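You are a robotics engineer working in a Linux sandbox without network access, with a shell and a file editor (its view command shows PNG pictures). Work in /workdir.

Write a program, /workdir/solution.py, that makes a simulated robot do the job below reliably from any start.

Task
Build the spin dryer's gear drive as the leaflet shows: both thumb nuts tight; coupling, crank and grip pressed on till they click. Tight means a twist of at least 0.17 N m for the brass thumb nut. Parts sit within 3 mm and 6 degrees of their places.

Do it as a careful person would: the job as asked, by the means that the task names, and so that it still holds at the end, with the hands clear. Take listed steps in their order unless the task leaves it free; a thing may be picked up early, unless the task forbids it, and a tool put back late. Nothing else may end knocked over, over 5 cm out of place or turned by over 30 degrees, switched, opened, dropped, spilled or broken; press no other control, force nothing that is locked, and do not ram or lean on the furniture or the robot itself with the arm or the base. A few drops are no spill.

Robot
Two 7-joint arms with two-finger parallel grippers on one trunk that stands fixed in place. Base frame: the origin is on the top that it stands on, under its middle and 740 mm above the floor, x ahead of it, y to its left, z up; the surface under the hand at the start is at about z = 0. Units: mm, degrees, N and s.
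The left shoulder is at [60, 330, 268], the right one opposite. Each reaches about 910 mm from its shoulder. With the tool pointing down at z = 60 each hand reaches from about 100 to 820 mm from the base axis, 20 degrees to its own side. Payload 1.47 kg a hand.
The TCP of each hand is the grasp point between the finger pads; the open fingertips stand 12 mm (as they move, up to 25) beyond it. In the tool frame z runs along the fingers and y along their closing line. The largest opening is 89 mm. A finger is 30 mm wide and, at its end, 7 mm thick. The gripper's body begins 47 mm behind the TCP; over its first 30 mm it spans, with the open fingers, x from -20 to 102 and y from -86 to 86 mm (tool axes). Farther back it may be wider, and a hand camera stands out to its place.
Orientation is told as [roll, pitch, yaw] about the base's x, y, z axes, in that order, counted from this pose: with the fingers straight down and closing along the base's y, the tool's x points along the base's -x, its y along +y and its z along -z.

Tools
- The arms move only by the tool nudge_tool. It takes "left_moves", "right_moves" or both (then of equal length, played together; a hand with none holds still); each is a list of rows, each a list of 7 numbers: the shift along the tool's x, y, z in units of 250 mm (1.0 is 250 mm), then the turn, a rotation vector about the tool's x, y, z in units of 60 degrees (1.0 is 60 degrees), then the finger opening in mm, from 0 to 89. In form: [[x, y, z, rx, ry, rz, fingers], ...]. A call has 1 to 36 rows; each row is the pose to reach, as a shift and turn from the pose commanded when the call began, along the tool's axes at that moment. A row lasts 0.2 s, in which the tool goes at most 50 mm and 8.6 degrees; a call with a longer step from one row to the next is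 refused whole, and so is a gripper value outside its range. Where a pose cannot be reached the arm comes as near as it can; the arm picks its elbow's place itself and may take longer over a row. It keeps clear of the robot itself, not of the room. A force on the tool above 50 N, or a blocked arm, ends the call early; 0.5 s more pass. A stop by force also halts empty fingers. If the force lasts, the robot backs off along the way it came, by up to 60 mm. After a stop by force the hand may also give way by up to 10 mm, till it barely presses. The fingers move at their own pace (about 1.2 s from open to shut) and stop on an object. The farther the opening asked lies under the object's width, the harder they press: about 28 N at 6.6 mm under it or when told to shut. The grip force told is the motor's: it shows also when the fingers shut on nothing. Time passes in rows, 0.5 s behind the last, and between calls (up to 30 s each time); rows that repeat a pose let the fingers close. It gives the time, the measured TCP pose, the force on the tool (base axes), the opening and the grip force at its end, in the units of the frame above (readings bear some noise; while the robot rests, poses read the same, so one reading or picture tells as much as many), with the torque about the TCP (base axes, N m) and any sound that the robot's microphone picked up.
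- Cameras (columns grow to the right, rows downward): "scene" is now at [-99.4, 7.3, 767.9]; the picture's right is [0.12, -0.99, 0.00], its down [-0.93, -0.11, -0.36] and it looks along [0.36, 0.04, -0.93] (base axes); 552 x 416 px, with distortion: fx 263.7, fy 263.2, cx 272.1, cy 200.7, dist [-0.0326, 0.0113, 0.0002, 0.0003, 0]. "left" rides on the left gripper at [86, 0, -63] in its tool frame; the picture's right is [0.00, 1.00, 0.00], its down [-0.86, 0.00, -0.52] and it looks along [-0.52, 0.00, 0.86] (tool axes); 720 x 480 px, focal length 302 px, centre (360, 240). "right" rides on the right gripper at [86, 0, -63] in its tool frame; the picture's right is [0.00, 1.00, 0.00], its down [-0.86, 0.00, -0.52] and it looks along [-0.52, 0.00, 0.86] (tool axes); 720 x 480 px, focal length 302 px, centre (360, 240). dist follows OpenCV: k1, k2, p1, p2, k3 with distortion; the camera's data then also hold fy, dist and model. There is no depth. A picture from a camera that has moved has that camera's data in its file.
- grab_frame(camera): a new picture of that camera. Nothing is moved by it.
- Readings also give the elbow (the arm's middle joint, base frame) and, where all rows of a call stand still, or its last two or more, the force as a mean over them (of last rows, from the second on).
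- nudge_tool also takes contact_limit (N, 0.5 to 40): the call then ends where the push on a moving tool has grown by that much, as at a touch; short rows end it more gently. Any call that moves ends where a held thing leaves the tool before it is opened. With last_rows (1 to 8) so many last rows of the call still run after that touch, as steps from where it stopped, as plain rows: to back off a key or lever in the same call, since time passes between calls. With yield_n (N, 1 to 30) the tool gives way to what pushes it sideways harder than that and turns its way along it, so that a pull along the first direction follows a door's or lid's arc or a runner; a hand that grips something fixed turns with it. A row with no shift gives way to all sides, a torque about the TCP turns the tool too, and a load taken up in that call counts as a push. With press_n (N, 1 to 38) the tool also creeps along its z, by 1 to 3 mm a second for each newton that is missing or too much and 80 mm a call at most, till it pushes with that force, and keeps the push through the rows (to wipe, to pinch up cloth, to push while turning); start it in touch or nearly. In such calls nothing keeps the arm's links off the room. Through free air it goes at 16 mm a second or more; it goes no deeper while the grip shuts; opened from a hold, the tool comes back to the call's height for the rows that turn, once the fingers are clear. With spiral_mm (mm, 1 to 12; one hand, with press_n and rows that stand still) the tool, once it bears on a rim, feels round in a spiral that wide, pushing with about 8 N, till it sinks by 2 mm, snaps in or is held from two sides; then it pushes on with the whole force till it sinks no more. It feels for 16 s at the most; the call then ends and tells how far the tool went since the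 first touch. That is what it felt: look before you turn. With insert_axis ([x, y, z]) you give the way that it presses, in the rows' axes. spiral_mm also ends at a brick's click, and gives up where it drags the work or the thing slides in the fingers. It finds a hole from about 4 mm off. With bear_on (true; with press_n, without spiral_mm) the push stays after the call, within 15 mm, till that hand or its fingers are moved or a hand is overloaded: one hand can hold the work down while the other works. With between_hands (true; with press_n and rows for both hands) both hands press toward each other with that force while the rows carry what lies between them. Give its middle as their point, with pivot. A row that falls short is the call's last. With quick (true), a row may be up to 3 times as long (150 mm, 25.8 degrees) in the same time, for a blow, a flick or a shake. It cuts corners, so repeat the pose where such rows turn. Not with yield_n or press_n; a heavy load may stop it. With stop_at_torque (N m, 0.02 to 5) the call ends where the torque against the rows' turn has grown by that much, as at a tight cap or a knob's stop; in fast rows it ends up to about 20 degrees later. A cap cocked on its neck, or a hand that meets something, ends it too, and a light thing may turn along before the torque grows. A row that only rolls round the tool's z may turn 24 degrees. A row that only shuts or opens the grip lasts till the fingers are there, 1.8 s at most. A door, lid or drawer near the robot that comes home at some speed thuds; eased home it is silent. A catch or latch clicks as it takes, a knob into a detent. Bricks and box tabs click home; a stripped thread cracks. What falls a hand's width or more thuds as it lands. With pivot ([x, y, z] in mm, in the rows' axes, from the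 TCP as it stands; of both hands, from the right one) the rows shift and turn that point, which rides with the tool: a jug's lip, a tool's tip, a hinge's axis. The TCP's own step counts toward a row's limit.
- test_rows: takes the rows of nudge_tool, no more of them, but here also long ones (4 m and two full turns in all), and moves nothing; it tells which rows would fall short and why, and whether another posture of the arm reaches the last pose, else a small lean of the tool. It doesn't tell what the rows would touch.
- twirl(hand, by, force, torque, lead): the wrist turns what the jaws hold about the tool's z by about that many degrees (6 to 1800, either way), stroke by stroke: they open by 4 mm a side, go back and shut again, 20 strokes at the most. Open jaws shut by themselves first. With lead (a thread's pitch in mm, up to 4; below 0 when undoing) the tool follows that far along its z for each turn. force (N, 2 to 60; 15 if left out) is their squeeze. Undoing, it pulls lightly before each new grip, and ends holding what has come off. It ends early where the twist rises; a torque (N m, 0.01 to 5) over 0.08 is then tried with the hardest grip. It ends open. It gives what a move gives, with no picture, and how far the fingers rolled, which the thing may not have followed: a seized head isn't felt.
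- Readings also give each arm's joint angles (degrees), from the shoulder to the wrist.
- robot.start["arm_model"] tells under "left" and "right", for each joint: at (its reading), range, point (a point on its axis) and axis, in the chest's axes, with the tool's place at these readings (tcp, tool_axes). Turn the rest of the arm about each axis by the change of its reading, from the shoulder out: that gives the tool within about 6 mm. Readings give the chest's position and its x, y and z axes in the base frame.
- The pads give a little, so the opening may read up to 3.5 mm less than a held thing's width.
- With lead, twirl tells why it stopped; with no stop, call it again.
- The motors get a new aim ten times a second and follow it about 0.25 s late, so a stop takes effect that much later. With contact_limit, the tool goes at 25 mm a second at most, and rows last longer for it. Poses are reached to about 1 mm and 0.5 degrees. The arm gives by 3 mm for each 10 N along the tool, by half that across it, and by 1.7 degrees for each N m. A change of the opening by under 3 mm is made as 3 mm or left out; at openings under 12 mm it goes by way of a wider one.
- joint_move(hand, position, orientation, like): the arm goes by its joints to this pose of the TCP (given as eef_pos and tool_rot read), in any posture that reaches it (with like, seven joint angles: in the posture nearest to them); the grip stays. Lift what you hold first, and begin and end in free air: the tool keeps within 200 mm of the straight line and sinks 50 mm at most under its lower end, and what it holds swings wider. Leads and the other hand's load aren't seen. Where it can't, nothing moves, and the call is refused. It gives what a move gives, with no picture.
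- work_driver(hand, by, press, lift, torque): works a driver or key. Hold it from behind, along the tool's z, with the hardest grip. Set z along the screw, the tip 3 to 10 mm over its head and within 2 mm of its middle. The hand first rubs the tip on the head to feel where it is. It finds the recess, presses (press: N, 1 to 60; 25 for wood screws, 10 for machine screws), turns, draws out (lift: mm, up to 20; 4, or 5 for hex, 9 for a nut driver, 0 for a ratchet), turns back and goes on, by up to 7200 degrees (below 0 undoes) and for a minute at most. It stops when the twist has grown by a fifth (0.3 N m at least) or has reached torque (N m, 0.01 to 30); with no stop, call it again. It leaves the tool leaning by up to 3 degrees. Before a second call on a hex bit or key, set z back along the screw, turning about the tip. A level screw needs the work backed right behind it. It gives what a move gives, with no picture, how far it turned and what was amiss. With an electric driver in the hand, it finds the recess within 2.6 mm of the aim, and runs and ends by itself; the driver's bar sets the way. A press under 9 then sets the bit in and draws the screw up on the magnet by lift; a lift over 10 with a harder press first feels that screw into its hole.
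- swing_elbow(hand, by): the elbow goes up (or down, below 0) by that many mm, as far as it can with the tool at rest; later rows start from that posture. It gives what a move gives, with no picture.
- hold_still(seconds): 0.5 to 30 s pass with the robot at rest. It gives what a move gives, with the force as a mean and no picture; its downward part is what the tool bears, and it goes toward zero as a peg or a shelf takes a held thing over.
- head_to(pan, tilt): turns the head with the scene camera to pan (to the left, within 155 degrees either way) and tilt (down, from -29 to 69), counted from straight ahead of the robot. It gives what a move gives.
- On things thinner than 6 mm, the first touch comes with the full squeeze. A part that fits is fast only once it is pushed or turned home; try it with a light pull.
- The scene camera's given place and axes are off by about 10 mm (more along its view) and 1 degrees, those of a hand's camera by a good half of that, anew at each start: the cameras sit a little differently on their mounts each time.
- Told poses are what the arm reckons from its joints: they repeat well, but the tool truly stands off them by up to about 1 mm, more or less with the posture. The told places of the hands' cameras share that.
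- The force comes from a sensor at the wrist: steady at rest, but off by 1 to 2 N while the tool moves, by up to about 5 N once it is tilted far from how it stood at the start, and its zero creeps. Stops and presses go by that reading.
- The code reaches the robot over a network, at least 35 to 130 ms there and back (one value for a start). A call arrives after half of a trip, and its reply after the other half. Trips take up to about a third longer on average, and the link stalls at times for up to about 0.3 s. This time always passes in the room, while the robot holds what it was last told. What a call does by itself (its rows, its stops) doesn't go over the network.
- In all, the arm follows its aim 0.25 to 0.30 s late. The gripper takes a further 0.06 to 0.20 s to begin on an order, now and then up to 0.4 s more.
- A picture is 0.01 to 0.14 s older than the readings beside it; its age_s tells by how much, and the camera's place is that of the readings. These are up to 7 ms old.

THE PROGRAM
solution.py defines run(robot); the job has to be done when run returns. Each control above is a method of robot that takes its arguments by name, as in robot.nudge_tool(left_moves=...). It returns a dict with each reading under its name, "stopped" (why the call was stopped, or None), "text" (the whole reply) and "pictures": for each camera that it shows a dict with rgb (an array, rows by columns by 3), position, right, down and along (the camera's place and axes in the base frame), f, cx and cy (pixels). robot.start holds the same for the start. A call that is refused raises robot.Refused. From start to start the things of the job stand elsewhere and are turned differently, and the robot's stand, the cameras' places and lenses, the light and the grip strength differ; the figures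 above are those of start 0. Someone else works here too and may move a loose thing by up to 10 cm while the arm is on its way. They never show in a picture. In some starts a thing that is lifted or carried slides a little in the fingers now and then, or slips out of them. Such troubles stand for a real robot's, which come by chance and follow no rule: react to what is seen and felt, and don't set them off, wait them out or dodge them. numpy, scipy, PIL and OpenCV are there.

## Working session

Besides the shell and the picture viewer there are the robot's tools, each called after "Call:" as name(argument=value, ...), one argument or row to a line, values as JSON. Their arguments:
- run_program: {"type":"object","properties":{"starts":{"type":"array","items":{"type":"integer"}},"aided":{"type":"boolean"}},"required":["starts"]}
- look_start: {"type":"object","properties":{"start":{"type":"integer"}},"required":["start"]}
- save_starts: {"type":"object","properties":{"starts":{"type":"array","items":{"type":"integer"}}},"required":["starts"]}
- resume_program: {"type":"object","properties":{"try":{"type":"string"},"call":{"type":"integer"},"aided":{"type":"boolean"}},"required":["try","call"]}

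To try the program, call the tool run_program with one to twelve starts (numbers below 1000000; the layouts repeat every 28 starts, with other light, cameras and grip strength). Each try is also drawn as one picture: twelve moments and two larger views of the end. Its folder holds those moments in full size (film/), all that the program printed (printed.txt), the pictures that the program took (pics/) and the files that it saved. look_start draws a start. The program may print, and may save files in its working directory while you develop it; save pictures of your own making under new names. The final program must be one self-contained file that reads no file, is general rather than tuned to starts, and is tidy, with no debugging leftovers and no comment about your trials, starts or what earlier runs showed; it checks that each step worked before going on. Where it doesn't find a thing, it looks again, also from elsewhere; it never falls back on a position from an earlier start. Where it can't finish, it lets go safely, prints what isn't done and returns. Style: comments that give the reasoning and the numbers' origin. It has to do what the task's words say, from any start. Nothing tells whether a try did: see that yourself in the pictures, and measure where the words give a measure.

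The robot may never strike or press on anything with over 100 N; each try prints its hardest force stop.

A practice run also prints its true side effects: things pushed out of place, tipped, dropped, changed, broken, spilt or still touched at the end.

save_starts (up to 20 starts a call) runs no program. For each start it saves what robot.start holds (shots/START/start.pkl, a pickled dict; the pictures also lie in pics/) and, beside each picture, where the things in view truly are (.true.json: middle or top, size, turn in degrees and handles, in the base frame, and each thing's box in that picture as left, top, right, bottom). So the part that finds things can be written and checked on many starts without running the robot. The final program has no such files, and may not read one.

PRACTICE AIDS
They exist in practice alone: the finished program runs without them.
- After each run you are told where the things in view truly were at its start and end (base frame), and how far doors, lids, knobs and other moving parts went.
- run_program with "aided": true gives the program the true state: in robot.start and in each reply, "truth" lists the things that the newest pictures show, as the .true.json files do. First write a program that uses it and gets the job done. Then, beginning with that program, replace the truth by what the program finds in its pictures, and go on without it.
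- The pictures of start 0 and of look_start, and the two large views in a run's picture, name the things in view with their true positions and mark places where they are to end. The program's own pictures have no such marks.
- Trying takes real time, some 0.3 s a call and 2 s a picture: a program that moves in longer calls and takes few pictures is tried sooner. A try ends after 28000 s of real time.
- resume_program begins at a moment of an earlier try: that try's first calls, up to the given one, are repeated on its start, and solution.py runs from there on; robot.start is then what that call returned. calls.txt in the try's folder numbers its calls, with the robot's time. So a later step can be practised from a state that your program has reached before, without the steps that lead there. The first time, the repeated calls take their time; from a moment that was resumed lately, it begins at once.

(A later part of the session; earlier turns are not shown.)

```bash
cd /workdir && cat src/i_fitting.py src/y_run.py
```

```text
# ---------------------------------------------------------------------------------------------
# Building the drive
# ---------------------------------------------------------------------------------------------

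# For each part, from the stack of measured heights: x and z of its seat on the base (the grip's on
# the crank), how far above that its pin ends, and how far above it a light push may leave it.
SEATS = {
    "pinion": (PIN_X["pinion"], 12, 24, 2.5),
    "white": (PIN_X["white"], 12, 32.5, 2.5),
    "spacer": (PIN_X["yellow"], PLATE_TOP, 30, 2.5),
    "yellow": (PIN_X["yellow"], 23, 17, 2.5),
    "bridge": (0, PILLAR_TOP, 40.5, 2.5),
    "nut": (STUD_X, 52, 11, 8),  # its thread takes 6 mm above the bridge
    "coupling": (PIN_X["pinion"], 59, 9, 8.5),
    "crank": (PIN_X["yellow"], 74, 11, 6),
    "grip": (CRANK_ARM, 12.5, 25, 15),
}
PRESSED = {"coupling": 16, "crank": 12.2, "grip": 37.9}  # and the height on which to press them
FASTENED = ("nut", *PRESSED)
MESHES = {"white": ("pinion", 0), "yellow": ("white", 0.5)}  # its 12-toothed mate, its own phase


def fit_to_mount(part, G, width, within):
    """Whether the tool at G has a part by its proper hold, and along its axis to within that angle."""
    return tilt(G) > 180 - within and norm(G[:2, 3]) < 16 and width < part.kind.hold[0] + 5


class Fitter(Handler):
    TIGHT = 0.26  # N m: half as much again as the task asks, for the wrist reads to about 0.04

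    def __init__(self, robot):
        super().__init__(robot)
        self.aimed = False  # whether the crank has been seen to point as in the leaflet

    def part(self, key):
        return next(p for p in self.parts if p.key == key)

    def spin(self, T):
        return heading((inv(self.base.pose) @ T)[:, 0])

    def mark_spin(self, key):
        part = self.part(key)
        return np.angle(part.votes) / (2 * np.pi) * part.kind.mark[1]

    def seat(self, part):
        x, z = SEATS[part.key][:2]
        host = self.part("crank") if part.key == "grip" else self.base
        return host.pose @ shift(-x if part is self.part("nut") else x, 0, z)

    def spins(self, part):
        """The turns on its seat with which a part goes on."""
        if part.key in MESHES:
            # The mate stands towards +x: where it shows a tooth, this gear has to show a gap.
            mate, phase = MESHES[part.key]
            mate_teeth = (self.mark_spin(mate) - 180) / 30
            return (np.arange(round(360 / part.kind.pitch)) + 0.5 - mate_teeth - phase) * part.kind.pitch
        if part.key == "crank":
            return [180 + self.mark_spin("yellow")]
        return range(0, 360, 15) if part.kind.round else [0]

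    def rate_mounting(self, side, part, holds, width, most=36):
        """The worth of mounting a part, for each of these tool poses in its frame and each spin."""
        spins = self.spins(part)
        spins = spins[::max(1, len(spins) // most)]
        goals = [self.seat(part) @ turn(z=a) @ G for G in holds for a in spins]
        return self.rate(side, goals, width + 8, [part]).reshape(len(holds), -1)

    def next_holds(self, part, rest, side):
        width, holds = super().next_holds(part, rest, side)
        if tilt(rest) < 10 and not part.kind.round:  # the hand's turn on it is then its turn over the base
            holds = holds[[self.rate_mounting(side, part, holds, width).argmax()]]
        return width, holds

    def fit_arm(self, part):
        """The side whose arm can mount a part best, and the worth that is good enough for that."""
        width, holds, _ = grasps(part, shift(z=100), *part.kind.hold)
        holds = [G for G in holds if G[2, 2] < -0.99 and abs(G[1, 0]) < 0.01]
        best = {side: self.rate_mounting(side, part, holds, width, 12).max() for side in self.arms}
        side = max(best, key=best.get)
        if best[side] <= 0:
            raise Trouble(f"no hand can get to the {part.kind.name}'s place")
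        return side, min(8, 0.7 * best[side])

    def ways_to_take(self, part, fit_side, enough, cramped):
        """(merit, side, hold, width, opening): best such that it can be mounted as held, else set down better."""
        choices = []
        for (width, holds, drawbacks), side in itertools.product(all_grasps(part, cramped), self.arms):
            opening = width + (7 if cramped else 16)
            # A fallen part may lie against a pin, which would get between the fingers too.
            worth = self.rate(side, part.pose @ holds, (opening, width + 2) if part.fallen else opening, [part])
            far = norm(self.base.pose[:3, 3] - SHOULDER[side]) / 100  # the far arm has to push the other one aside
            plumb = [k for k, G in enumerate(holds)
                     if worth[k] >= enough and fit_to_mount(part, G, width, 5) and tilt(part.pose) < 10]
            mounting = self.rate_mounting(side, part, holds[plumb], width, 6).max(1) if plumb else []
            choices += [(100 + min(worth[k], m, 14) + (worth[k] + m) / 20 - far, side, holds[k], width, opening)
                        for k, m in zip(plumb, mounting) if m >= enough]
            if any(choice[0] > 50 for choice in choices):
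                continue
            places = self.spots(part, {side, fit_side})
            for k in [k for k in np.argsort(drawbacks - worth) if worth[k] > 0][:12]:
                goals = places @ hovering(rest_for(part.kind, holds[k]), holds[k], width) @ holds[k]
                setting = self.rate(side, goals, width + 16, [part]).max()
                if setting > 0:
                    choices.append((min(worth[k], setting, 18) - drawbacks[k] - far / 2, side, holds[k], width, opening))
        return choices

    def pick(self, part, fit_side, enough):
        choices = self.ways_to_take(part, fit_side, enough, cramped=False)
        if not choices:
            self.scout()
            choices = self.ways_to_take(part, fit_side, enough, cramped=True)
        if not choices:
            return self.drag(part)
        whim = 4 * np.clip(len(part.stations) - 2, 0, 3)  # if it has been moved in vain, other grasps get their turn
        _, side, *grasp = max(choices, key=lambda choice: choice[0] + whim * RANDOM.random())
        self.take(self.arms[side], part, *grasp)

    def gets_shut_in(self, part, side):
        """Whether a part can be taken now, but not once the drive has grown beside it."""
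        if part.pose is None or norm((part.pose - self.base.pose)[:3, 3]) > 220:
            return False
        self.planned = [(p.body, self.seat(p) @ turn(z=self.spins(p)[0])) for p in self.parts[:self.parts.index(part)]]
        later = self.ways_to_take(part, side, np.inf, cramped=False)
        self.planned = []
        return not later and bool(self.ways_to_take(part, side, np.inf, cramped=True))

    def move_out(self, part, side):
        """Do whatever comes next to get a part into the open."""
        if self.loaded_arm():
            self.set_down(self.loaded_arm(), side)
        elif part.pose is None:
            self.look_for(part)
        else:
            self.pick(part, side, np.inf)

    def look_for(self, part):
        """Find a lost part. One that fell may lie on anything near, or may have dropped onto its pin."""
        places = [at for at in [*part.trail[::-1], self.base.pose[:3, 3]]
                  if part.fallen and all(norm((at - done)[:2]) > 90 for done in part.circled)]
        if not places:
            part.circled = []
            return self.search([self.study(arm) for arm in self.arms.values()
                                if part.trail and norm(arm.pose[:3, 3] - part.last_place) < 300])
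        part.circled.append(places[0])
        views = self.circle(places[0])
        on_top = [(score * self.credit(key, T), key, T) for view in views for score, key, T in self.spot(view, [part])]
        on_pin = [self.seat(part) @ shift(z=up) @ turn(z=self.spins(part)[0]) for up in (0, SEATS[part.key][3] - 2)]
        found = free_sightings(views, part.key, places[0], self.things(), [T for *_, T in on_top] + on_pin)
        score, T = max(((score * self.credit(part.key, T), T) for score, T in found), key=lambda one: one[0], default=(0, None))
        if score < self.SURE:  # if it has rolled far, only one picture may show it
            self.assign([one for one in on_top if one[0] > self.SURE], [part])
            return
        self.settle(part, T)
        on = inv(self.seat(part)) @ part.pose
        if norm(on[:2, 3]) < 3 and tilt(on) < 8 and on[2, 3] < SEATS[part.key][3] + 2.5:
            self.inspect(views[-1], part)
            part.done = part.key not in FASTENED

    def regard_base(self, view, hiding=()):
        """Measure the base, and with it what is on it, as this arm in this posture sees it."""
        placed = [p for p in self.parts if p.placed]
        fixed = [p for p in placed if p.done and p.key not in ("crank", "grip")]
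        # The base is screwed down, so each fit begins amid the earlier ones and their errors don't add up.
        self.base_fits.append(self.base.pose)
        usual = np.median(self.base_fits[1:] or self.base_fits, axis=0)
        reset = shift(*usual[:2, 3]) @ turn(z=heading(usual[:, 0])) @ inv(self.base.pose)
        T = view.fit(FITTINGS, reset @ self.base.pose, [1, 1, 0.3, 0, 0, 0.3],
                     riders=[(p.kind.plain, reset @ self.seat(p)) for p in fixed],
                     others=[*hiding, *[(p.body, p.pose) for p in placed if p not in fixed]])
        for p in placed + [self.base]:
            p.pose = T @ inv(self.base.pose) @ p.pose
        for part in [p for p in placed if p.kind.mark]:
            self.regard_mark(view, part, [*hiding, *self.things([part])])

    def regard_mark(self, view, part, others):
        """Teeth are faint in one picture, so all pictures vote on them, the newer ones more."""
        (mark, pitch), shares = part.kind.mark, np.arange(8) / 8
        fits = [view.match(mark, framed(self.base.pose, part.pose) @ turn(z=s * pitch), others) for s in shares]
        part.votes = 0.7 * part.votes + np.dot(fits, np.exp(2j * np.pi * shares))

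    def regard_crank(self, view, hiding):
        """The crank turns freely and sags on its shaft by 2 or 3 degrees, which moves its pin."""
        crank = self.part("crank")
        others = [*hiding, *self.things([crank, self.part("grip")])]
        seat = framed(turn(z=heading(crank.pose[:, 0])), self.seat(crank))
        fits = [view.fit(crank.body, seat @ turn(z=a) @ turn(y=sag), [0.5, 0, 0, 0, 2, 3], seat, others, reach=4)
                for a in (0, -3, 3, -6, 6) for sag in (1, 3.5)]
        crank.pose = max(fits, key=lambda U: view.match(crank.body, U, others))

    def mount(self, arm, spin):
        part, (_, _, entry, slack) = arm.load[0], SEATS[arm.load[0].key]

        def goal(up=0.0):
            return self.seat(part) @ shift(z=up) @ turn(z=spin) @ inv(arm.load[1])

        part.attempts += 1
        self.come_over(arm, goal())
        stands = [goal(entry + 12)]
        if part.key == "bridge":  # right over its place it would hide the whole base
            stands = [stands[0] @ shift(y=y) for y in (-45, 45)]
        arm.go(stands[np.argmax(self.rate(arm.side, stands, arm.opening))], mm=5, contact_limit=6)
        view = arm.look()
        hiding = [(part.body, self.regard_load(arm, view))]
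        self.regard_base(view, hiding)
        if part.key == "grip":
            self.regard_crank(view, hiding)
        if norm((goal(entry + 12) - arm.pose)[:2, 3]) > 5:
            arm.go(goal(entry + 12), mm=5, contact_limit=6)
        arm.go(goal(entry + 3), mm=2, degrees=4, contact_limit=6)
        arm.clicked = False
        self.insert(arm, goal()[2, 3], slack)
        if part.key == "crank":  # the leaflet has it point over the nut; the gears turn with it
            self.twist(arm, np.linspace(0, wrap(180 - self.spin(arm.pose @ arm.load[1])), 12).clip(-45, 45), repeat=2)
        if part.key in PRESSED:  # above about 22 N a part slides in the fingers
            arm.push(19, arm.pose[2, 3] - goal()[2, 3] + 8)
        self.feel_load(arm)
        part.pose = framed(turn(z=heading((arm.pose @ arm.load[1])[:, 0])), self.seat(part))
        part.placed, part.votes, part.done, arm.load = True, 0j, arm.clicked, None
        arm.set_fingers(arm.opening + 8)
        self.leave(arm)
        if not part.done:
            self.inspect(arm.look(), part)
            part.done = part.key not in FASTENED

    def twist(self, arm, angles, repeat=0, **options):
        """Turn the load about its own axis."""
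        held = arm.load[1]
        arm.play([arm.pose @ held @ turn(z=a) @ inv(held) for a in [*angles] + [angles[-1]] * repeat], **options)

    def insert(self, arm, seat_z, slack):
        """Lower the load onto its pin, feeling for the pin and for the gaps between teeth."""
        part = arm.load[0]
        swing = {"white": 7, "yellow": 6, "bridge": 1, "crank": 14}.get(part.key, 4)  # over half a tooth
        for wide, way in itertools.product((1, 2, 1), ("lower", "spiral", "twist")):
            if way == "lower":
                way_down = self.seat(part)[:3, 2] * (seat_z - 3 - arm.pose[2, 3])
                arm.line(shift(*way_down) @ arm.pose, mm=2, contact_limit=4)
            elif way == "spiral":
                arm.play([arm.pose] * 3, press_n=8, spiral_mm=1 + wide)
            else:
                self.twist(arm, wide * swing * np.sin(np.linspace(0, 2 * np.pi, 25)), press_n=5)
            self.feel_load(arm)
            # The arm gives by 0.3 mm for each newton, which its readings don't show.
            if arm.pose[2, 3] - seat_z < slack or arm.clicked:
                return
        raise Trouble(f"the {part.kind.name} won't go on")

    def inspect(self, view, part):
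        """See that a part is on its pin, and how far above its seat."""
        part.placed = False
        self.regard_base(view, [(part.body, part.pose)])
        if part.key == "grip":
            self.regard_crank(view, [(part.body, part.pose)])
        others, seat, (*_, slack) = self.things([part]), self.seat(part), SEATS[part.key]
        stand = seat @ turn(z=heading((inv(seat) @ part.pose)[:, 0])) @ turn(y=2 * (part.key == "crank"))
        loose = [1, 1, 3, 1, 1, 3] if part.key == "grip" else [0.4, 0.4, 3, 0, 2 * (part.key == "crank"), 3]
        fits = [view.fit(part.body, stand @ shift(z=up), loose, stand, others, reach=reach)
                for up in np.arange(0, slack + 10, 3) for reach in (4, 10)]
        T = max(fits, key=lambda U: view.match(part.body, U, others))
        if view.match(part.body, T, others) < self.THERE:
            part.lose(T[:3, 3], fallen=True)
            raise Trouble(f"the {part.kind.name} is not on its pin")
        part.pose, height = T, T[2, 3] - seat[2, 3]
        if height > slack + 2.5:  # a picture from above tells a height to about that
            raise Trouble(f"the {part.kind.name} sits too high")
        part.placed = True
        if part.kind.mark:
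            self.regard_mark(view, part, others)
        return height

    def find_again(self, view, part, first):
        if part.placed:
            self.inspect(view, part)
        else:
            super().find_again(view, part, first)

    def best_hand(self, part, goals, opening):
        worth = {side: self.rate(side, goals, opening, [part]) for side in self.arms}
        # A hand that is over the part already may as well stay as it is.
        _, side, k = max((w - min(norm(self.arms[side].pose - above(goals[k], self.RISE)), 30) / 10, side, k)
                         for side in worth for k, w in enumerate(worth[side]))
        if worth[side][k] <= 0:
            raise Trouble(f"no hand can get to the {part.kind.name}")
        return self.arms[side], goals[k]

    def press(self, part):
        """Press a part home with the shut fingertips, which lie across one of the coupling's dogs."""
        goals = [part.pose @ turn(z=a) @ shift(z=PRESSED[part.key] + 4 + fingertip(0)) @ TOOL_DOWN
                 for a in range(30, 360, 60)]
        arm, goal = self.best_hand(part, goals, 0)
        self.reach_for(arm, part, goal, 0, looks=1)
        arm.clicked = False
        arm.line(shift(z=-10) @ arm.pose, mm=1.5, contact_limit=4)
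        arm.push(44, SEATS[part.key][3] + 3)  # the robot stops by itself at 50 N
        part.done = arm.clicked
        self.leave(arm)
        if not part.done:
            raise Trouble(f"the {part.kind.name} has not clicked")

    def free_rolls(self, arm, nut, opening):
        """The ends of the longest stroke, of up to 168 degrees, that wrist and room allow."""
        rolls = np.arange(-168, 169, 12)
        Q = arm.joints + np.outer(SENSE[arm.side] * rolls, np.eye(7)[6])
        free = (abs(Q[:, 6]) < 165) & (self.air(arm.side, Q, hand_balls(opening), [nut], close=True).min(1) > 4)
        first = rolls[~free & (rolls < 0)].max(initial=-180) + 12
        last = rolls[~free & (rolls > 0)].min(initial=180) - 12
        stroke = min(last - first, 168)
        if stroke < 36:
            raise Trouble("there is no room to turn the nut")
        first = np.clip(-stroke // 2, first, last - stroke)
        self.make_room(arm, Q[(rolls >= first) & (rolls <= first + stroke)])
        return first, first + stroke

    def screw(self, nut):
        """Run a nut down in quick strokes, then tighten it with the hardest grip."""
        width, low, _ = nut.kind.hold
        goals = [nut.pose @ turn(z=a) @ shift(z=low + fingertip(width)) @ TOOL_DOWN for a in range(0, 360, 15)]
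        arm, goal = self.best_hand(nut, goals, width + 9)
        self.reach_for(arm, nut, goal, width + 9)
        roll, (first, last) = 0, self.free_rolls(arm, nut, width + 13)
        turns, push = SEATS["nut"][3] + 1, 0.6  # the thread's pitch is 1 mm; the push, in mm, makes about 2 N

        def grip_anew(back, rise):
            shares = np.linspace(0, 1, int(np.ceil(abs(back) / 24)) + 1).tolist() + [1] * 3
            arm.play([arm.pose @ shift(z=-s * rise) @ turn(z=s * back) for s in shares], [width + 9] * (len(shares) - 1) + [0])
            if arm.stopped or abs(arm.opening - width) > 3:
                raise Trouble(f"the fingers lost the nut: {arm.stopped}")

        for k in range(int(360 * turns / (last - first)) + 1):
            grip_anew(first - roll, push if k else 0)
            start, stroke = arm.pose, last - first
            shares = np.linspace(0, 1, int(np.ceil(stroke / 24)) + 1)[1:].tolist() + [1]
            arm.play([start @ shift(z=s * (stroke / 360 + push)) @ turn(z=s * stroke) for s in shares], stop_at_torque=0.15)
            roll = first + (heading((inv(start) @ arm.pose)[:, 0]) + 6) % 360 - 6
            if arm.stopped:
                break
        for _ in range(4):
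            grip_anew(first - roll, 0)
            start = arm.pose
            twist = arm.tighten(min(last - first, 90), self.TIGHT)
            roll = first + heading((inv(start) @ arm.pose)[:, 0])
            if twist > 0.8 * self.TIGHT:
                break
        else:
            nut.placed = False  # its thread has not taken: it is lifted off and set on anew
            raise Trouble("the nut does not get tight")
        self.leave(arm)
        nut.done = self.inspect(arm.look(), nut) < 3.5
        if not nut.done:
            raise Trouble("the nut binds before it is down")

    def advance(self, part):
        """Do whatever comes next for this part."""
        arm = self.loaded_arm()
        if part.placed:
            return self.screw(part) if part.key == "nut" else self.press(part)
        if part.pose is None and not arm:
            return self.look_for(part)
        fit_side, enough = self.fit_arm(part)
        if not arm:
            return self.pick(part, fit_side, enough)
        G = inv(arm.load[1])
        worth = self.rate_mounting(arm.side, part, [G], arm.opening)[0]
        # A part that lay aslant may have shifted as the fingers shut: it is stood up and taken anew.
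        sits_well = fit_to_mount(part, G, arm.opening, 12) and tilt(part.lay) < 10
        if sits_well and worth.max() >= 0.6 * enough and part.attempts < 2:
            self.mount(arm, self.spins(part)[np.argmax(worth)])
        else:
            self.set_down(arm, fit_side)

    def aim_crank(self):
        """See whether the crank points over the nut, as in the leaflet; if not, turn it by its grip."""
        grip, crank = self.part("grip"), self.part("crank")
        width, low, _ = grip.kind.hold
        goals = [shift(*self.seat(grip)[:3, 3]) @ turn(z=a) @ shift(z=low + 5 + fingertip(width)) @ TOOL_DOWN
                 for a in range(0, 360, 15)]
        arm, goal = self.best_hand(grip, goals, width + 16)
        self.reach_for(arm, grip, goal, width + 16, looks=0)
        view, before = arm.look(), self.seat(grip)
        self.regard_base(view)
        self.regard_crank(view, [(grip.body, before)])
        grip.pose, miss = self.seat(grip), wrap(180 - self.spin(crank.pose))
        self.aimed = abs(miss) < 3  # half of what the task allows
        if self.aimed:
            return
        arm.go(shift(*(grip.pose - before)[:3, 3]) @ goal, mm=5, contact_limit=6)
        arm.set_fingers(0)
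        shaft = self.seat(crank)
        swing = shaft @ turn(z=miss) @ inv(shaft)
        arm.line(framed(arm.pose, swing @ arm.pose), mm=2, contact_limit=8)
        crank.pose, grip.pose = swing @ crank.pose, swing @ grip.pose
        self.leave(arm)

    def attempt(self, step, *arguments):
        """Do a step; if it goes wrong, say why, get the hands clear and return the reason."""
        try:
            step(*arguments)
        except (Trouble, self.robot.Refused) as trouble:
            print(trouble)
            if isinstance(trouble, Blocked) and "held thing" not in str(trouble):
                self.shunned.append(self.errand)
            if step != self.leave:
                for arm in self.arms.values():
                    self.attempt(self.leave, arm)
            return str(trouble)

    def persist(self, finished, most, step, *arguments):
        """Repeat a step till finished(), so many times at most, and not beyond ten alike troubles."""
        troubles, self.shunned = [], []
        while not finished() and len(troubles) < most and all(troubles.count(one) < 10 for one in troubles if one):
            troubles.append(self.attempt(step, *arguments))
        return finished()

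    def build(self):
        if all(self.attempt(self.survey) for _ in range(2)):
            return
        near_side = min(SHOULDER, key=lambda side: norm(SHOULDER[side] - self.base.pose[:3, 3]))
        for part in self.parts[1:]:
            if self.gets_shut_in(part, near_side):
                self.persist(lambda: part.stations and part.pose is not None, 12, self.move_out, part, near_side)
                self.let_go()
        for part in self.parts:
            # A part takes two to ten steps; one that has rolled into a corner, many more.
            if not self.persist(lambda: part.done, 80, self.advance, part):
                return
            part.pose = framed(part.pose, self.seat(part))
        self.persist(lambda: self.aimed, 5, self.aim_crank)

    def let_go(self):
        """Leave nothing in the hands: failing a better place, a part is lowered right where it is."""
        for arm in self.arms.values():
            for _ in range(3):
                if arm.load:
                    self.attempt(self.set_down, arm, arm.side)
            if arm.load:
                arm.clear_z, arm.load = arm.pose[2, 3], None
                arm.line(shift(z=-arm.clear_z) @ arm.pose, mm=5, contact_limit=4)
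                arm.set_fingers(arm.opening + 16)
                self.attempt(self.leave, arm)


def run(robot):
    fitter = Fitter(robot)
    fitter.build()
    fitter.let_go()
    undone = [part.kind.name for part in fitter.parts if not part.done]
    if not fitter.aimed:
        undone.append("turning the crank to its place")
    print("Not done: " + ", ".join(undone) if undone else "The gear drive is built.")
```

```bash
cd /workdir && cat src/e_arm.py src/b_things.py
```

```text
# ---------------------------------------------------------------------------------------------
# The arms: kinematics, and balls that stand for their bulk
# ---------------------------------------------------------------------------------------------

SHOULDER = {"left": np.array([60.0, 330, 268]), "right": np.array([60.0, -330, 268])}
SENSE = {"left": -1, "right": 1}  # the left arm counts joints 1, 3, 5 and 7 the other way round
# From each joint to the next with all readings at 0, and the joints' ranges (from arm_model).
LINKS = np.array([(0, 0, 0), (0, 0, 0), (52.5, 0, 293), (-77.5, 0, 342.5), (0, 0, 0), (-76, 0, 97),
                  (0, 0, 149.8)])
LOWEST = np.array([-175, -116, -175, -3, -175, -95, -175.0]) + 4
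HIGHEST = np.array([175, 118, 175, 181, 175, 178, 175.0]) - 4
# (joint, x, y, z, radius) in the frame behind that joint, from the right arm's outline in the
# scene camera; the left arm is its mirror image. The last three balls are the wrist.
ARM_BALLS = np.array([(1, 0, -15, 0, 55), (1, 0, 78, 0, 55), (1, 0, 88, 65, 48), (1, 0, 75, 130, 52),
                      (1, 0, 0, 140, 58), (2, 15, 0, 215, 52), (3, 0, 0, 0, 58), (3, 0, -65, 0, 55),
                      (3, -38, -78, 65, 48), (3, -77.5, -62, 130, 52), (3, -77.5, 0, 140, 55),
                      (4, 0, -10, -130, 48), (4, 0, -62, -115, 45), (4, 0, -72, -55, 42),
                      (4, 0, -62, 0, 48), (5, 0, 0, 0, 52), (5, -76, 0, 0, 52), (5, -76, 0, 60, 45)])
UPPER_ARM, WRIST = slice(0, 5), slice(len(ARM_BALLS) - 3, None)  # the latter with the hand
COLUMNS = {side: Body(cores=[np.vstack([drum(46, 0, 85, x + dx, y, 16) for dx in (-40, 17)] + [ring(48, 115, x, y, 16)]),
                             drum(51, 100, 200, x, y, 12), lathe([(51, 150), (65, 220), (65, 310), (40, 325)], x, y, 12)])
           for side, (x, y, _) in SHOULDER.items()}
# Their flanges, and the plugs at their backs.
FEET = [Body(cores=[drum(65, 0, 10, x, y, 16), box((x - 110, x), (y - 28, y + 28), (15, 60))]) for x, y, _ in SHOULDER.values()]
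# The scene camera's post: foot, ball head, clamp plate and the rod that leans back.
POST = Body(cores=[drum(50, 0, 38, n=12), drum(34, 38, 92, n=12), box((-112, 78), (-30, 30), (90, 112)),
                   np.vstack([ring(18, 106, -10, n=8), ring(18, 800, -150, n=8)])])
STAND = [(body, np.eye(4)) for body in (POST, *COLUMNS.values(), *FEET)]


def frames(side, Q):
    """For postures Q: each joint's place, the axes behind it, and the tool's pose."""
    Q = np.radians(np.atleast_2d(Q))
    place, axes = np.tile(SHOULDER[side], (len(Q), 1)), np.tile(np.eye(3), (len(Q), 1, 1))
    places, all_axes = [], []
    for j in range(7):
        about = np.array([0, 1, 0] if j % 2 else [0, 0, SENSE[side]])
        axes = axes @ Rotation.from_rotvec(Q[:, j, None] * about).as_matrix()
        places.append(place)
        all_axes.append(axes)
        place = place + axes @ LINKS[j]
    tool = np.tile(np.eye(4), (len(Q), 1, 1))
    tool[:, :3, :3], tool[:, :3, 3] = axes * [-1, -1, 1], place
    return np.stack(places, 1), np.stack(all_axes, 1), tool


def swing_to(side, points):
    """The first joint's reading with the arm towards these points."""
    return SENSE[side] * heading((points - SHOULDER[side]).T)


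def postures(side, goals):
    """Elbow-up postures for these tool poses, and which of them get there."""
    goals = np.reshape(goals, (-1, 4, 4))
    Q = np.tile([0.0, 10, 0, 115, 0, 55, 0], (len(goals), 1))
    Q[:, 0] = swing_to(side, goals[:, :3, 3] - 200 * goals[:, :3, 2])
    Q[:, 6] = wrap(Q[:, 0] - SENSE[side] * heading(goals[:, :2, 0].T))
    willing = np.array([1, 1, 0.02, 1, 1, 1, 1])  # joint 3 would swing the elbow sideways
    for _ in range(40):
        places, axes, tool = frames(side, Q)
        miss = np.c_[(goals[:, :3, 3] - tool[:, :3, 3]) / 300,
                     Rotation.from_matrix(goals[:, :3, :3] @ tool[:, :3, :3].swapaxes(1, 2)).as_rotvec()]
        A = np.where(np.arange(7)[:, None] % 2, axes[..., 1], SENSE[side] * axes[..., 2])
        J = np.concatenate([np.cross(A, tool[:, None, :3, 3] - places) / 300, A], 2)
        WJ = J * willing[:, None]
        step = np.degrees(WJ @ np.linalg.solve(J.swapaxes(1, 2) @ WJ + 1e-4 * np.eye(6), miss[..., None]))[..., 0]
        if np.abs(step).max() < 1e-3:
            break
        Q = np.clip(Q + step / np.maximum(1, np.abs(step).max(1, keepdims=True) / 15), LOWEST, HIGHEST)
    return Q, np.abs(miss).max(1) < 1e-3


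def hand_balls(opening):
    """(x, y, z, radius) in the tool frame: fingertips, ribs, knuckles, body and camera."""
    half, tip = opening / 2, fingertip(opening)
    balls = [(x, s * (half + y), tip - back, r) for s in (1, -1) for xs, y, back, r in (
        ((-12, -4, 4, 12), 3.5, 4, 4), ((-12, 0, 12), 3.5, 13, 4), ((-8, 8), 6, 20, 8),
        ((-8, 8), 6, 34, 9), ((0,), 16, 56, 20)) for x in xs]
    balls += [(0, s * y, -72, 25) for s in (1, -1) for y in (15, max(half + 17, 40))]
    return np.array(balls + [(45, 0, -72, 22), (82, 0, -70, 23), (0, 0, -110, 48), (0, 0, -150, 45)], float)


def arm_balls(side, Q, hand):
    """The middles (posture, ball, xyz) and the radii of the balls of an arm and its hand."""
    places, axes, tool = frames(side, Q)
    j = ARM_BALLS[:, 0].astype(int)
    arm = places[:, j] + np.einsum("nbij,bj->nbi", axes[:, j], ARM_BALLS[:, 1:4] * [1, SENSE[side], 1])
    hand_at = tool[:, None, :3, 3] + np.einsum("nij,bj->nbi", tool[:, :3, :3], hand[:, :3])
    return np.concatenate([arm, hand_at], 1), np.r_[ARM_BALLS[:, 4], hand[:, 3]]


class Trouble(Exception):
    """A step did not work."""


class Blocked(Trouble):
    """A hand did not get to where it was sent, or found no hold there."""


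class Arm:
    """One arm's controls, in poses of the base frame."""

    def __init__(self, robot, side):
        self.robot, self.side = robot, side
        self.clicked = False  # whether a click was heard since this was last reset
        self.read(robot.start)
        self.asked = 89.0  # the opening last asked for
        self.load = None  # (part, its pose in the tool frame)
        self.came_from = self.joints  # the posture in which its last leg through the room began
        self.clear_z = None  # while the hand is down at its work: the height that it came from
        self.told_camera = inv(self.pose) @ told_pose(robot.start["pictures"][side])
        self.camera = self.told_camera  # the camera's true pose in the tool frame, once calibrated
        self.trust = 0.0  # how well the fingers' outline bore that pose out

    def read(self, reply):
        self.pose = shift(*reply[self.side + "_eef_pos"])
        self.pose[:3, :3] = Rotation.from_euler("xyz", reply[self.side + "_tool_rot"], degrees=True).as_matrix()
        self.pose = self.pose @ TOOL_DOWN
        self.joints = np.array(reply[self.side + "_joint angles"], float)
        self.opening = reply[self.side + "_grip_width"]
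        self.force = np.array(reply[self.side + "_force"], float)
        self.torque = np.array(reply[self.side + "_wrist_torque"], float)
        self.stopped = reply["stopped"]
        heard = [line for line in reply["text"].splitlines() if line.startswith("heard")]
        self.clicked |= any(word in line for line in heard for word in ("snap", "click"))

    def play(self, poses, openings=None, **options):
        """One row for each pose; the fingers stay as asked, or take these openings."""
        openings = openings or [self.asked] * len(poses)
        steps = [inv(self.pose) @ T for T in poses]
        rows = [np.r_[D[:3, 3] / 250, turn_of(D) / 60, opening].round(6).tolist()
                for D, opening in zip(steps, openings)]
        self.asked = openings[-1]
        self.read(self.robot.nudge_tool(**{self.side + "_moves": rows}, **options))

    def line(self, goal, mm=25.0, degrees=8.0, **options):
        """Go straight to goal, with at most these steps a row, and come to rest."""
        D = inv(self.pose) @ goal
        n = int(np.clip(np.ceil(max(norm(D[:3, 3]) / mm, norm(turn_of(D)) / degrees)), 1, 33))
        shares = [(k + 1) / n for k in range(n)] + [1, 1]
        self.play([self.pose @ shift(*s * D[:3, 3]) @ turn(*s * turn_of(D)) for s in shares], **options)

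    def go(self, goal, **options):
        """The same, where nothing ought to be in the way."""
        self.line(goal, **options)
        if self.stopped or self.off(goal):
            raise Blocked(f"the {self.side} hand did not get there: {self.stopped or 'out of reach'}")

    def set_fingers(self, opening):
        self.play([self.pose], [opening])

    def joint_move(self, q):
        goal = frames(self.side, q)[2][0]
        angles = Rotation.from_matrix((goal @ TOOL_DOWN)[:3, :3]).as_euler("xyz", degrees=True)
        self.read(self.robot.joint_move(hand=self.side, position=goal[:3, 3].tolist(),
                                        orientation=angles.tolist(), like=q.tolist()))

    def push(self, most, farthest):
        """From a touch, press down with up to that force till it clicks or has gone that far; then ease off.

        The arm gives by 0.3 mm/N along the tool and 0.15 across. It also bends sideways under a push,
        which would cock the part or turn the crank, so each step gives way to the side force and
        takes back half of the drift.
        A held part is rocked about its foot as well: that takes the friction out of the fit, which
        is about half of the force needed.
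        """
        start, free, aim = self.pose, self.force, np.zeros(3)
        for _ in range(18):
            load = self.force - free
            if self.clicked or start[2, 3] - self.pose[2, 3] > farthest or (load[2] > most - 2 and not self.load):
                break
            step = np.r_[np.clip(0.2 * load[:2] + (start - self.pose)[:2, 3] / 2, -1.5, 1.5), -min(0.3 * (most - load[2]), 2.5)]
            goal, rocking = shift(*step) @ self.pose, []
            if self.load and load[2] > most - 6:
                foot = shift(*self.load[1][:3, 3])
                rocking = [goal @ foot @ turn(x=4 * np.sin(k * np.pi / 4)) @ inv(foot) for k in range(1, 16)]
            self.play(rocking + [goal] * 2)
            if self.stopped:
                return
            aim += step
        self.play([shift(*(self.pose - start)[:3, 3] - aim) @ self.pose] * 2)

    def tighten(self, by, torque):
        """Turn a nut on by that many degrees at the most; the twist that it took, if it stopped."""
        self.read(self.robot.twirl(hand=self.side, by=float(by), torque=torque, lead=1.0))
        self.asked = self.opening
        slipped_at = re.search(r"at about ([\d.]+) N m", self.stopped or "")
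        return float(slipped_at[1]) if slipped_at else torque * ("torque asked" in (self.stopped or ""))

    def trace(self, q):
        """Lead the tool along the way that the joints would take to q."""
        n = int(np.abs(q - self.joints).sum() / 3) + 2
        poses = list(frames(self.side, np.linspace(self.joints, q, n))[2][1:])
        for k in range(0, len(poses), 18):
            self.play(poses[k:k + 18])
            if self.stopped or self.off(poses[k:k + 18][-1]):
                return

    def off(self, goal):
        """Whether the tool has stayed clearly short of goal."""
        miss = inv(self.pose) @ goal
        return norm(miss[:3, 3]) > 4 or norm(turn_of(miss)) > 3

    def look(self, picture=None):
        picture = picture or self.robot.grab_frame(camera=self.side)["pictures"][self.side]
        if self.trust < 0.92 and not self.load:
            self.calibrate(View(picture, self.told_camera))
        tool = told_pose(picture) @ inv(self.told_camera)
        view = View(picture, tool @ self.camera, [(fingers(self.opening), tool)])
        view.tool = tool
        return view

    def calibrate(self, view):
        """Find where the camera truly sits from the outline of the fingers in its picture."""
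        body = fingers(self.opening)
        # Its told place is off by about 5 mm and half a degree, which is more than one fit finds.
        guesses = [self.told_camera @ inv(self.camera)] + [shift(*at) for at in box(*[(-6, 6)] * 3)]
        for guess in guesses:
            T = view.fit(body, guess, [5, 5, 5, 0.5, 0.5, 0.5], self.told_camera, reach=30)
            if view.match(body, T) > self.trust:
                self.camera, self.trust = inv(T) @ self.told_camera, view.match(body, T)
            if self.trust > 0.88:
                break

# ---------------------------------------------------------------------------------------------
# The things. Sizes were measured in close pictures; a part's origin is the middle of its foot
# and its z is its axis as mounted.
# ---------------------------------------------------------------------------------------------

def teeth(n, z, phase=0.0):
    """The outline of a gear of module 1.5, with a tooth on x when phase is 0."""
    a = (np.arange(n)[:, None] + phase + [-0.3, -0.22, -0.08, 0.08, 0.22, 0.3]) * 2 * np.pi / n
    r = 0.75 * n + np.array([-1.9, 0, 1.5, 1.5, 0, -1.9])
    return np.c_[(r * np.cos(a)).ravel(), (r * np.sin(a)).ravel(), np.full(6 * n, float(z))]


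def hexagon(r, z):
    return carry(turn(z=30), ring(r, z, n=6))


def oblong(x, y, z):
    return np.array([[-x, -y, z], [x, -y, z], [x, y, z], [-x, y, z]], float)


PLATE_TOP, PILLAR_TOP, STUD_TOP, STUD_X = 10.0, 44.6, 63.0, 88.0
PIN_X = {"yellow": -29.95, "white": 6.55, "pinion": 39.9}
PIN_TOP = {"yellow": 40.0, "white": 44.4, "pinion": 35.9}
PINS = Body(solids=[lathe([(2.82, 10), (2.82, PIN_TOP[k] - 1), (1.8, PIN_TOP[k])], PIN_X[k], 0, 16) for k in PIN_X])
FITTINGS = Body(
    solids=[lathe([(3.63, 10), (3.63, 12.4), (2.2, 13.2)], x, y, 16)
            for x in (-70, 70) for y in (-29.1, 29.1)]
    + PINS.solids
    + [drum(7.9, PLATE_TOP, PILLAR_TOP, x) for x in (-STUD_X, STUD_X)]
    + [lathe([(2.9, PILLAR_TOP), (2.9, STUD_TOP - 1), (1.9, STUD_TOP)], x, 0, 16)
       for x in (-STUD_X, STUD_X)],
    cores=[box((-104.3, 104.3), (-39.26, 39.26), (0, PLATE_TOP))])
# The plate's bevelled rim shows as a double line: good for finding the base, not for measuring it.
BASE = Body(FITTINGS.solids, [oblong(104.3, 39.26, PLATE_TOP)], FITTINGS.lumps[-1:])

REST = Body(cores=[box((x - 7, x + 7), (-27, 27), (0, 14)) for x in (-60, 60)] + [box((-60, 60), (-5, 5), (0, 8))])


class Kind:
    """What is known of one kind of part.

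    tint: the ranges of its colour against the top (see tints).
    tilts: the turns about its x in which it can come to rest, the usual one first.
    hold: its width between the pads, the lowest that the fingers may go on it, and its top there.
    spare_holds: more such, each with its x, that only serve to carry it.
    rights: the tilt from which it safely tips upright, well under that at which it would balance on its rim.
    pitch: the turn from one of its teeth to the next.
    mark: the piece of it that a later part has to mate with, and that piece's pitch.
    """

    def __init__(self, name, body, tint, tilts, hold=None, pitch=0, mark=None, round=True, spare_holds=(), rights=0):
        self.name, self.body, self.tint, self.hold, self.spare_holds = name, body, tint, hold, spare_holds
        self.pitch, self.mark, self.round, self.rights = pitch, mark, round, rights
        # Without teeth, dogs and flats, it looks the same however it is turned on its pin.
        self.plain = Body(solids=[lump for lump in body.solids if len(lump) > 32], cores=body.lumps)
        self.two_ended = 180 in tilts  # whether it is easily taken to be the other way up
        self.rests = [shift(z=-carry(turn(x=a), body.points)[:, 2].min()) @ turn(x=a) for a in tilts]


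# The yellow gear's tip. Like the crank's hole, it has a flat towards x.
HEX = Body(solids=[np.vstack([hexagon(5.75, 52), hexagon(5.75, 60.4), hexagon(4.3, 62)])],
           rims=[hexagon(5.75, 60.4), hexagon(4.3, 62)])
PLANK = box((-103, 103), (-16, 16), (0, 7))
HOLES = Body(rims=[ring(r, z, x) for r, x in ((3.2, -STUD_X), (7.1, PIN_X["yellow"]), (5.05, PIN_X["pinion"]), (3.2, STUD_X))
                   for z in (0, 7)], cores=[PLANK])  # the bridge's
CRANK_ARM = 61.0
BLACK = (-9, -0.45), (-0.02, 0.45), (-0.08, 0.08)
PALE = (-0.6, 9), (0.13, 0.55), (-0.08, 0.08)
KINDS = {
    "base": Kind("base", BASE, ((-9, 0.2), (-9, -0.2), (-0.2, 0.2)), [0], round=False),
    "pinion": Kind(
        "red pinion",
        Body(solids=[drum(6.3, 8.2, 32.3), drum(4.75, 32.3, 47), lathe([(3.5, 47), (3.5, 55), (2.5, 56)])],
             rims=[teeth(12, 8.2), teeth(12, 0)], cores=[drum(10, 0, 8.2)]),
        ((-9, 9), (0.4, 9), (-9, -0.12)), [0, 98.5], (12.6, 14, 32), 30,
        (Body(rims=[teeth(12, 8.2), teeth(12, 0)], cores=[drum(8, 0, 8.2), drum(6.3, 8.2, 32.3)]), 30),
        spare_holds=[(12.6, 8.2, 32, 0), (20.7, 0, 8.2, 0)], rights=17),
    "white": Kind(
        "white double gear",
        Body(solids=[drum(6.2, 20.5, 32)], rims=[teeth(32, 8.2), teeth(32, 0), teeth(12, 20.5), ring(3.0, 32)],
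             cores=[drum(25, 0, 8.2), drum(9, 8.2, 20.5)]),
        PALE, [0, 129], (12.4, 21.5, 32), 11.25, (Body(rims=[teeth(12, 20.5)], cores=[drum(6.2, 20.5, 32)]), 30),
        spare_holds=[(51, 0, 8.2, 0)], rights=47),
    "spacer": Kind(
        "black spacer", Body(solids=[drum(9, 0, 12.8)], rims=[ring(9, 12.8), ring(3.8, 12.8), ring(3.8, 0)]),
        BLACK, [0, 90], (18, 3, 12.8)),
    "yellow": Kind(
        "yellow crank gear",
        Body(solids=[drum(10, 8, 20.5), drum(6.9, 20.5, 52), *HEX.solids],
             rims=[teeth(36, 8, 0.5), teeth(36, 0, 0.5), *HEX.rims], cores=[drum(28, 0, 8)]),
        ((-9, 9), (0.65, 9), (0.15, 9)), [0, 113.4], (13.8, 30, 52), 10, (HEX, 60),
        spare_holds=[(57, 0, 8, 0)], rights=38),
    "bridge": Kind(
        "silver bridge plate",
        Body(solids=[PLANK], rims=[oblong(103, 16, 7), oblong(103, 16, 0), *HOLES.rims]),
        PALE, [0], (32, -3, 7), round=False, spare_holds=[(32, -3, 7, x) for x in (-55, -22, 22, 55)], rights=50),
    "nut": Kind(
        "brass thumb nut",
        Body(solids=[drum(12.4, 5, 13), drum(6, 0, 5)],
             rims=[ring(12.4, 13), ring(2.9, 13), ring(12.4, 5), ring(6, 0), ring(2.9, 0)]),
        ((-9, 9), (0.6, 9), (0.03, 9)), [0, 90, 180], (24.8, 3, 13)),
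    "coupling": Kind(
        "green coupling",
        Body(solids=[drum(10.85, 0, 11.2)]
             + [carry(turn(z=a), box((5.2, 10.4), (-2.15, 2.15), (11.2, 16))) for a in (0, 120, 240)],
             rims=[ring(4.6, 0)]),
        ((-9, 9), (-0.3, 0.45), (0.17, 9)), [0, 90, 180], (21.7, 3, 11), 120),
    "crank": Kind(
        "grey crank",
        Body(solids=[drum(12, 0, 12.2), drum(8.8, 0, 12.1, 61), box((5, 61), (-6.3, 6.3), (0.4, 10.3)),
                     lathe([(3.95, 12.1), (3.95, 36.5), (3, 37.5)], 61)], rims=[hexagon(5.9, 12.2), hexagon(5.9, 0)]),
        ((-1.4, 9), (0.07, 0.45), (-0.08, 0.08)), [0], (24, 3, 12), round=False,
        spare_holds=[(7.9, 14, 36, CRANK_ARM)]),  # its pin, by which it is stood up
    "grip": Kind(
        "black crank grip",
        Body(solids=[lathe([(10.95, 0), (10.95, 34.8), (7.9, 37.9)])], rims=[ring(4.5, 0)]),
        BLACK, [90, 0, 180], (21.9, 15, 34), spare_holds=[(21.9, 2, 20, 0)]),
}
ORDER = ("pinion", "white", "spacer", "yellow", "bridge", "nut", "nut", "coupling", "crank", "grip")  # the leaflet's
CRANK_WEB = (29, 0.4, 10.3)  # x and the two faces of the web between hub and boss
KINDS["bridge"].plain = HOLES  # its bevelled rim shows about a pixel off
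KINDS["bridge"].rests.insert(0, shift(z=14))  # on its rest
# On its side the crank lies on hub and boss, whose radii differ by 3.2 mm.
KINDS["crank"].rests[:0] = [shift(z=12) @ turn(y=3) @ turn(x=side) for side in (-90, 90)]


def fingertip(opening):
    """How far the tips stand beyond the TCP: the fingers swing on links 55 mm long."""
    return np.sqrt(55 ** 2 - (35.465 - (88.8 - min(opening, 88.8)) / 2) ** 2) - 29.48


def fingers(opening):
    """Both fingers in the tool frame: blade, pad and rib, and the knuckles that hide them."""
    def slab(half, corner, ys, end):
        a = np.radians([0, 30, 60, 90])
        side = np.vstack([np.c_[half - corner + corner * np.cos(a), end - corner + corner * np.sin(a)],
                          [half, -54.5]])
        return np.array([[s * x, y, z] for x, z in side for s in (1, -1) for y in ys])

    def both(lumps):
        return [(v + [0, opening / 2, fingertip(opening)]) * [1, s, 1] for v in lumps for s in (1, -1)]

    return Body(solids=both([slab(15.93, 3.91, (2.08, 6.93), 0), slab(14.61, 2.69, (0.08, 2.08), -1.33),
                             box((-7.82, 7.82), (2.08, 13.91), (-54.5, -11.56))]),
                cores=both([box((-18, 18), (-3, 34), (-77.5, -39.5))]), matt=True)
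```

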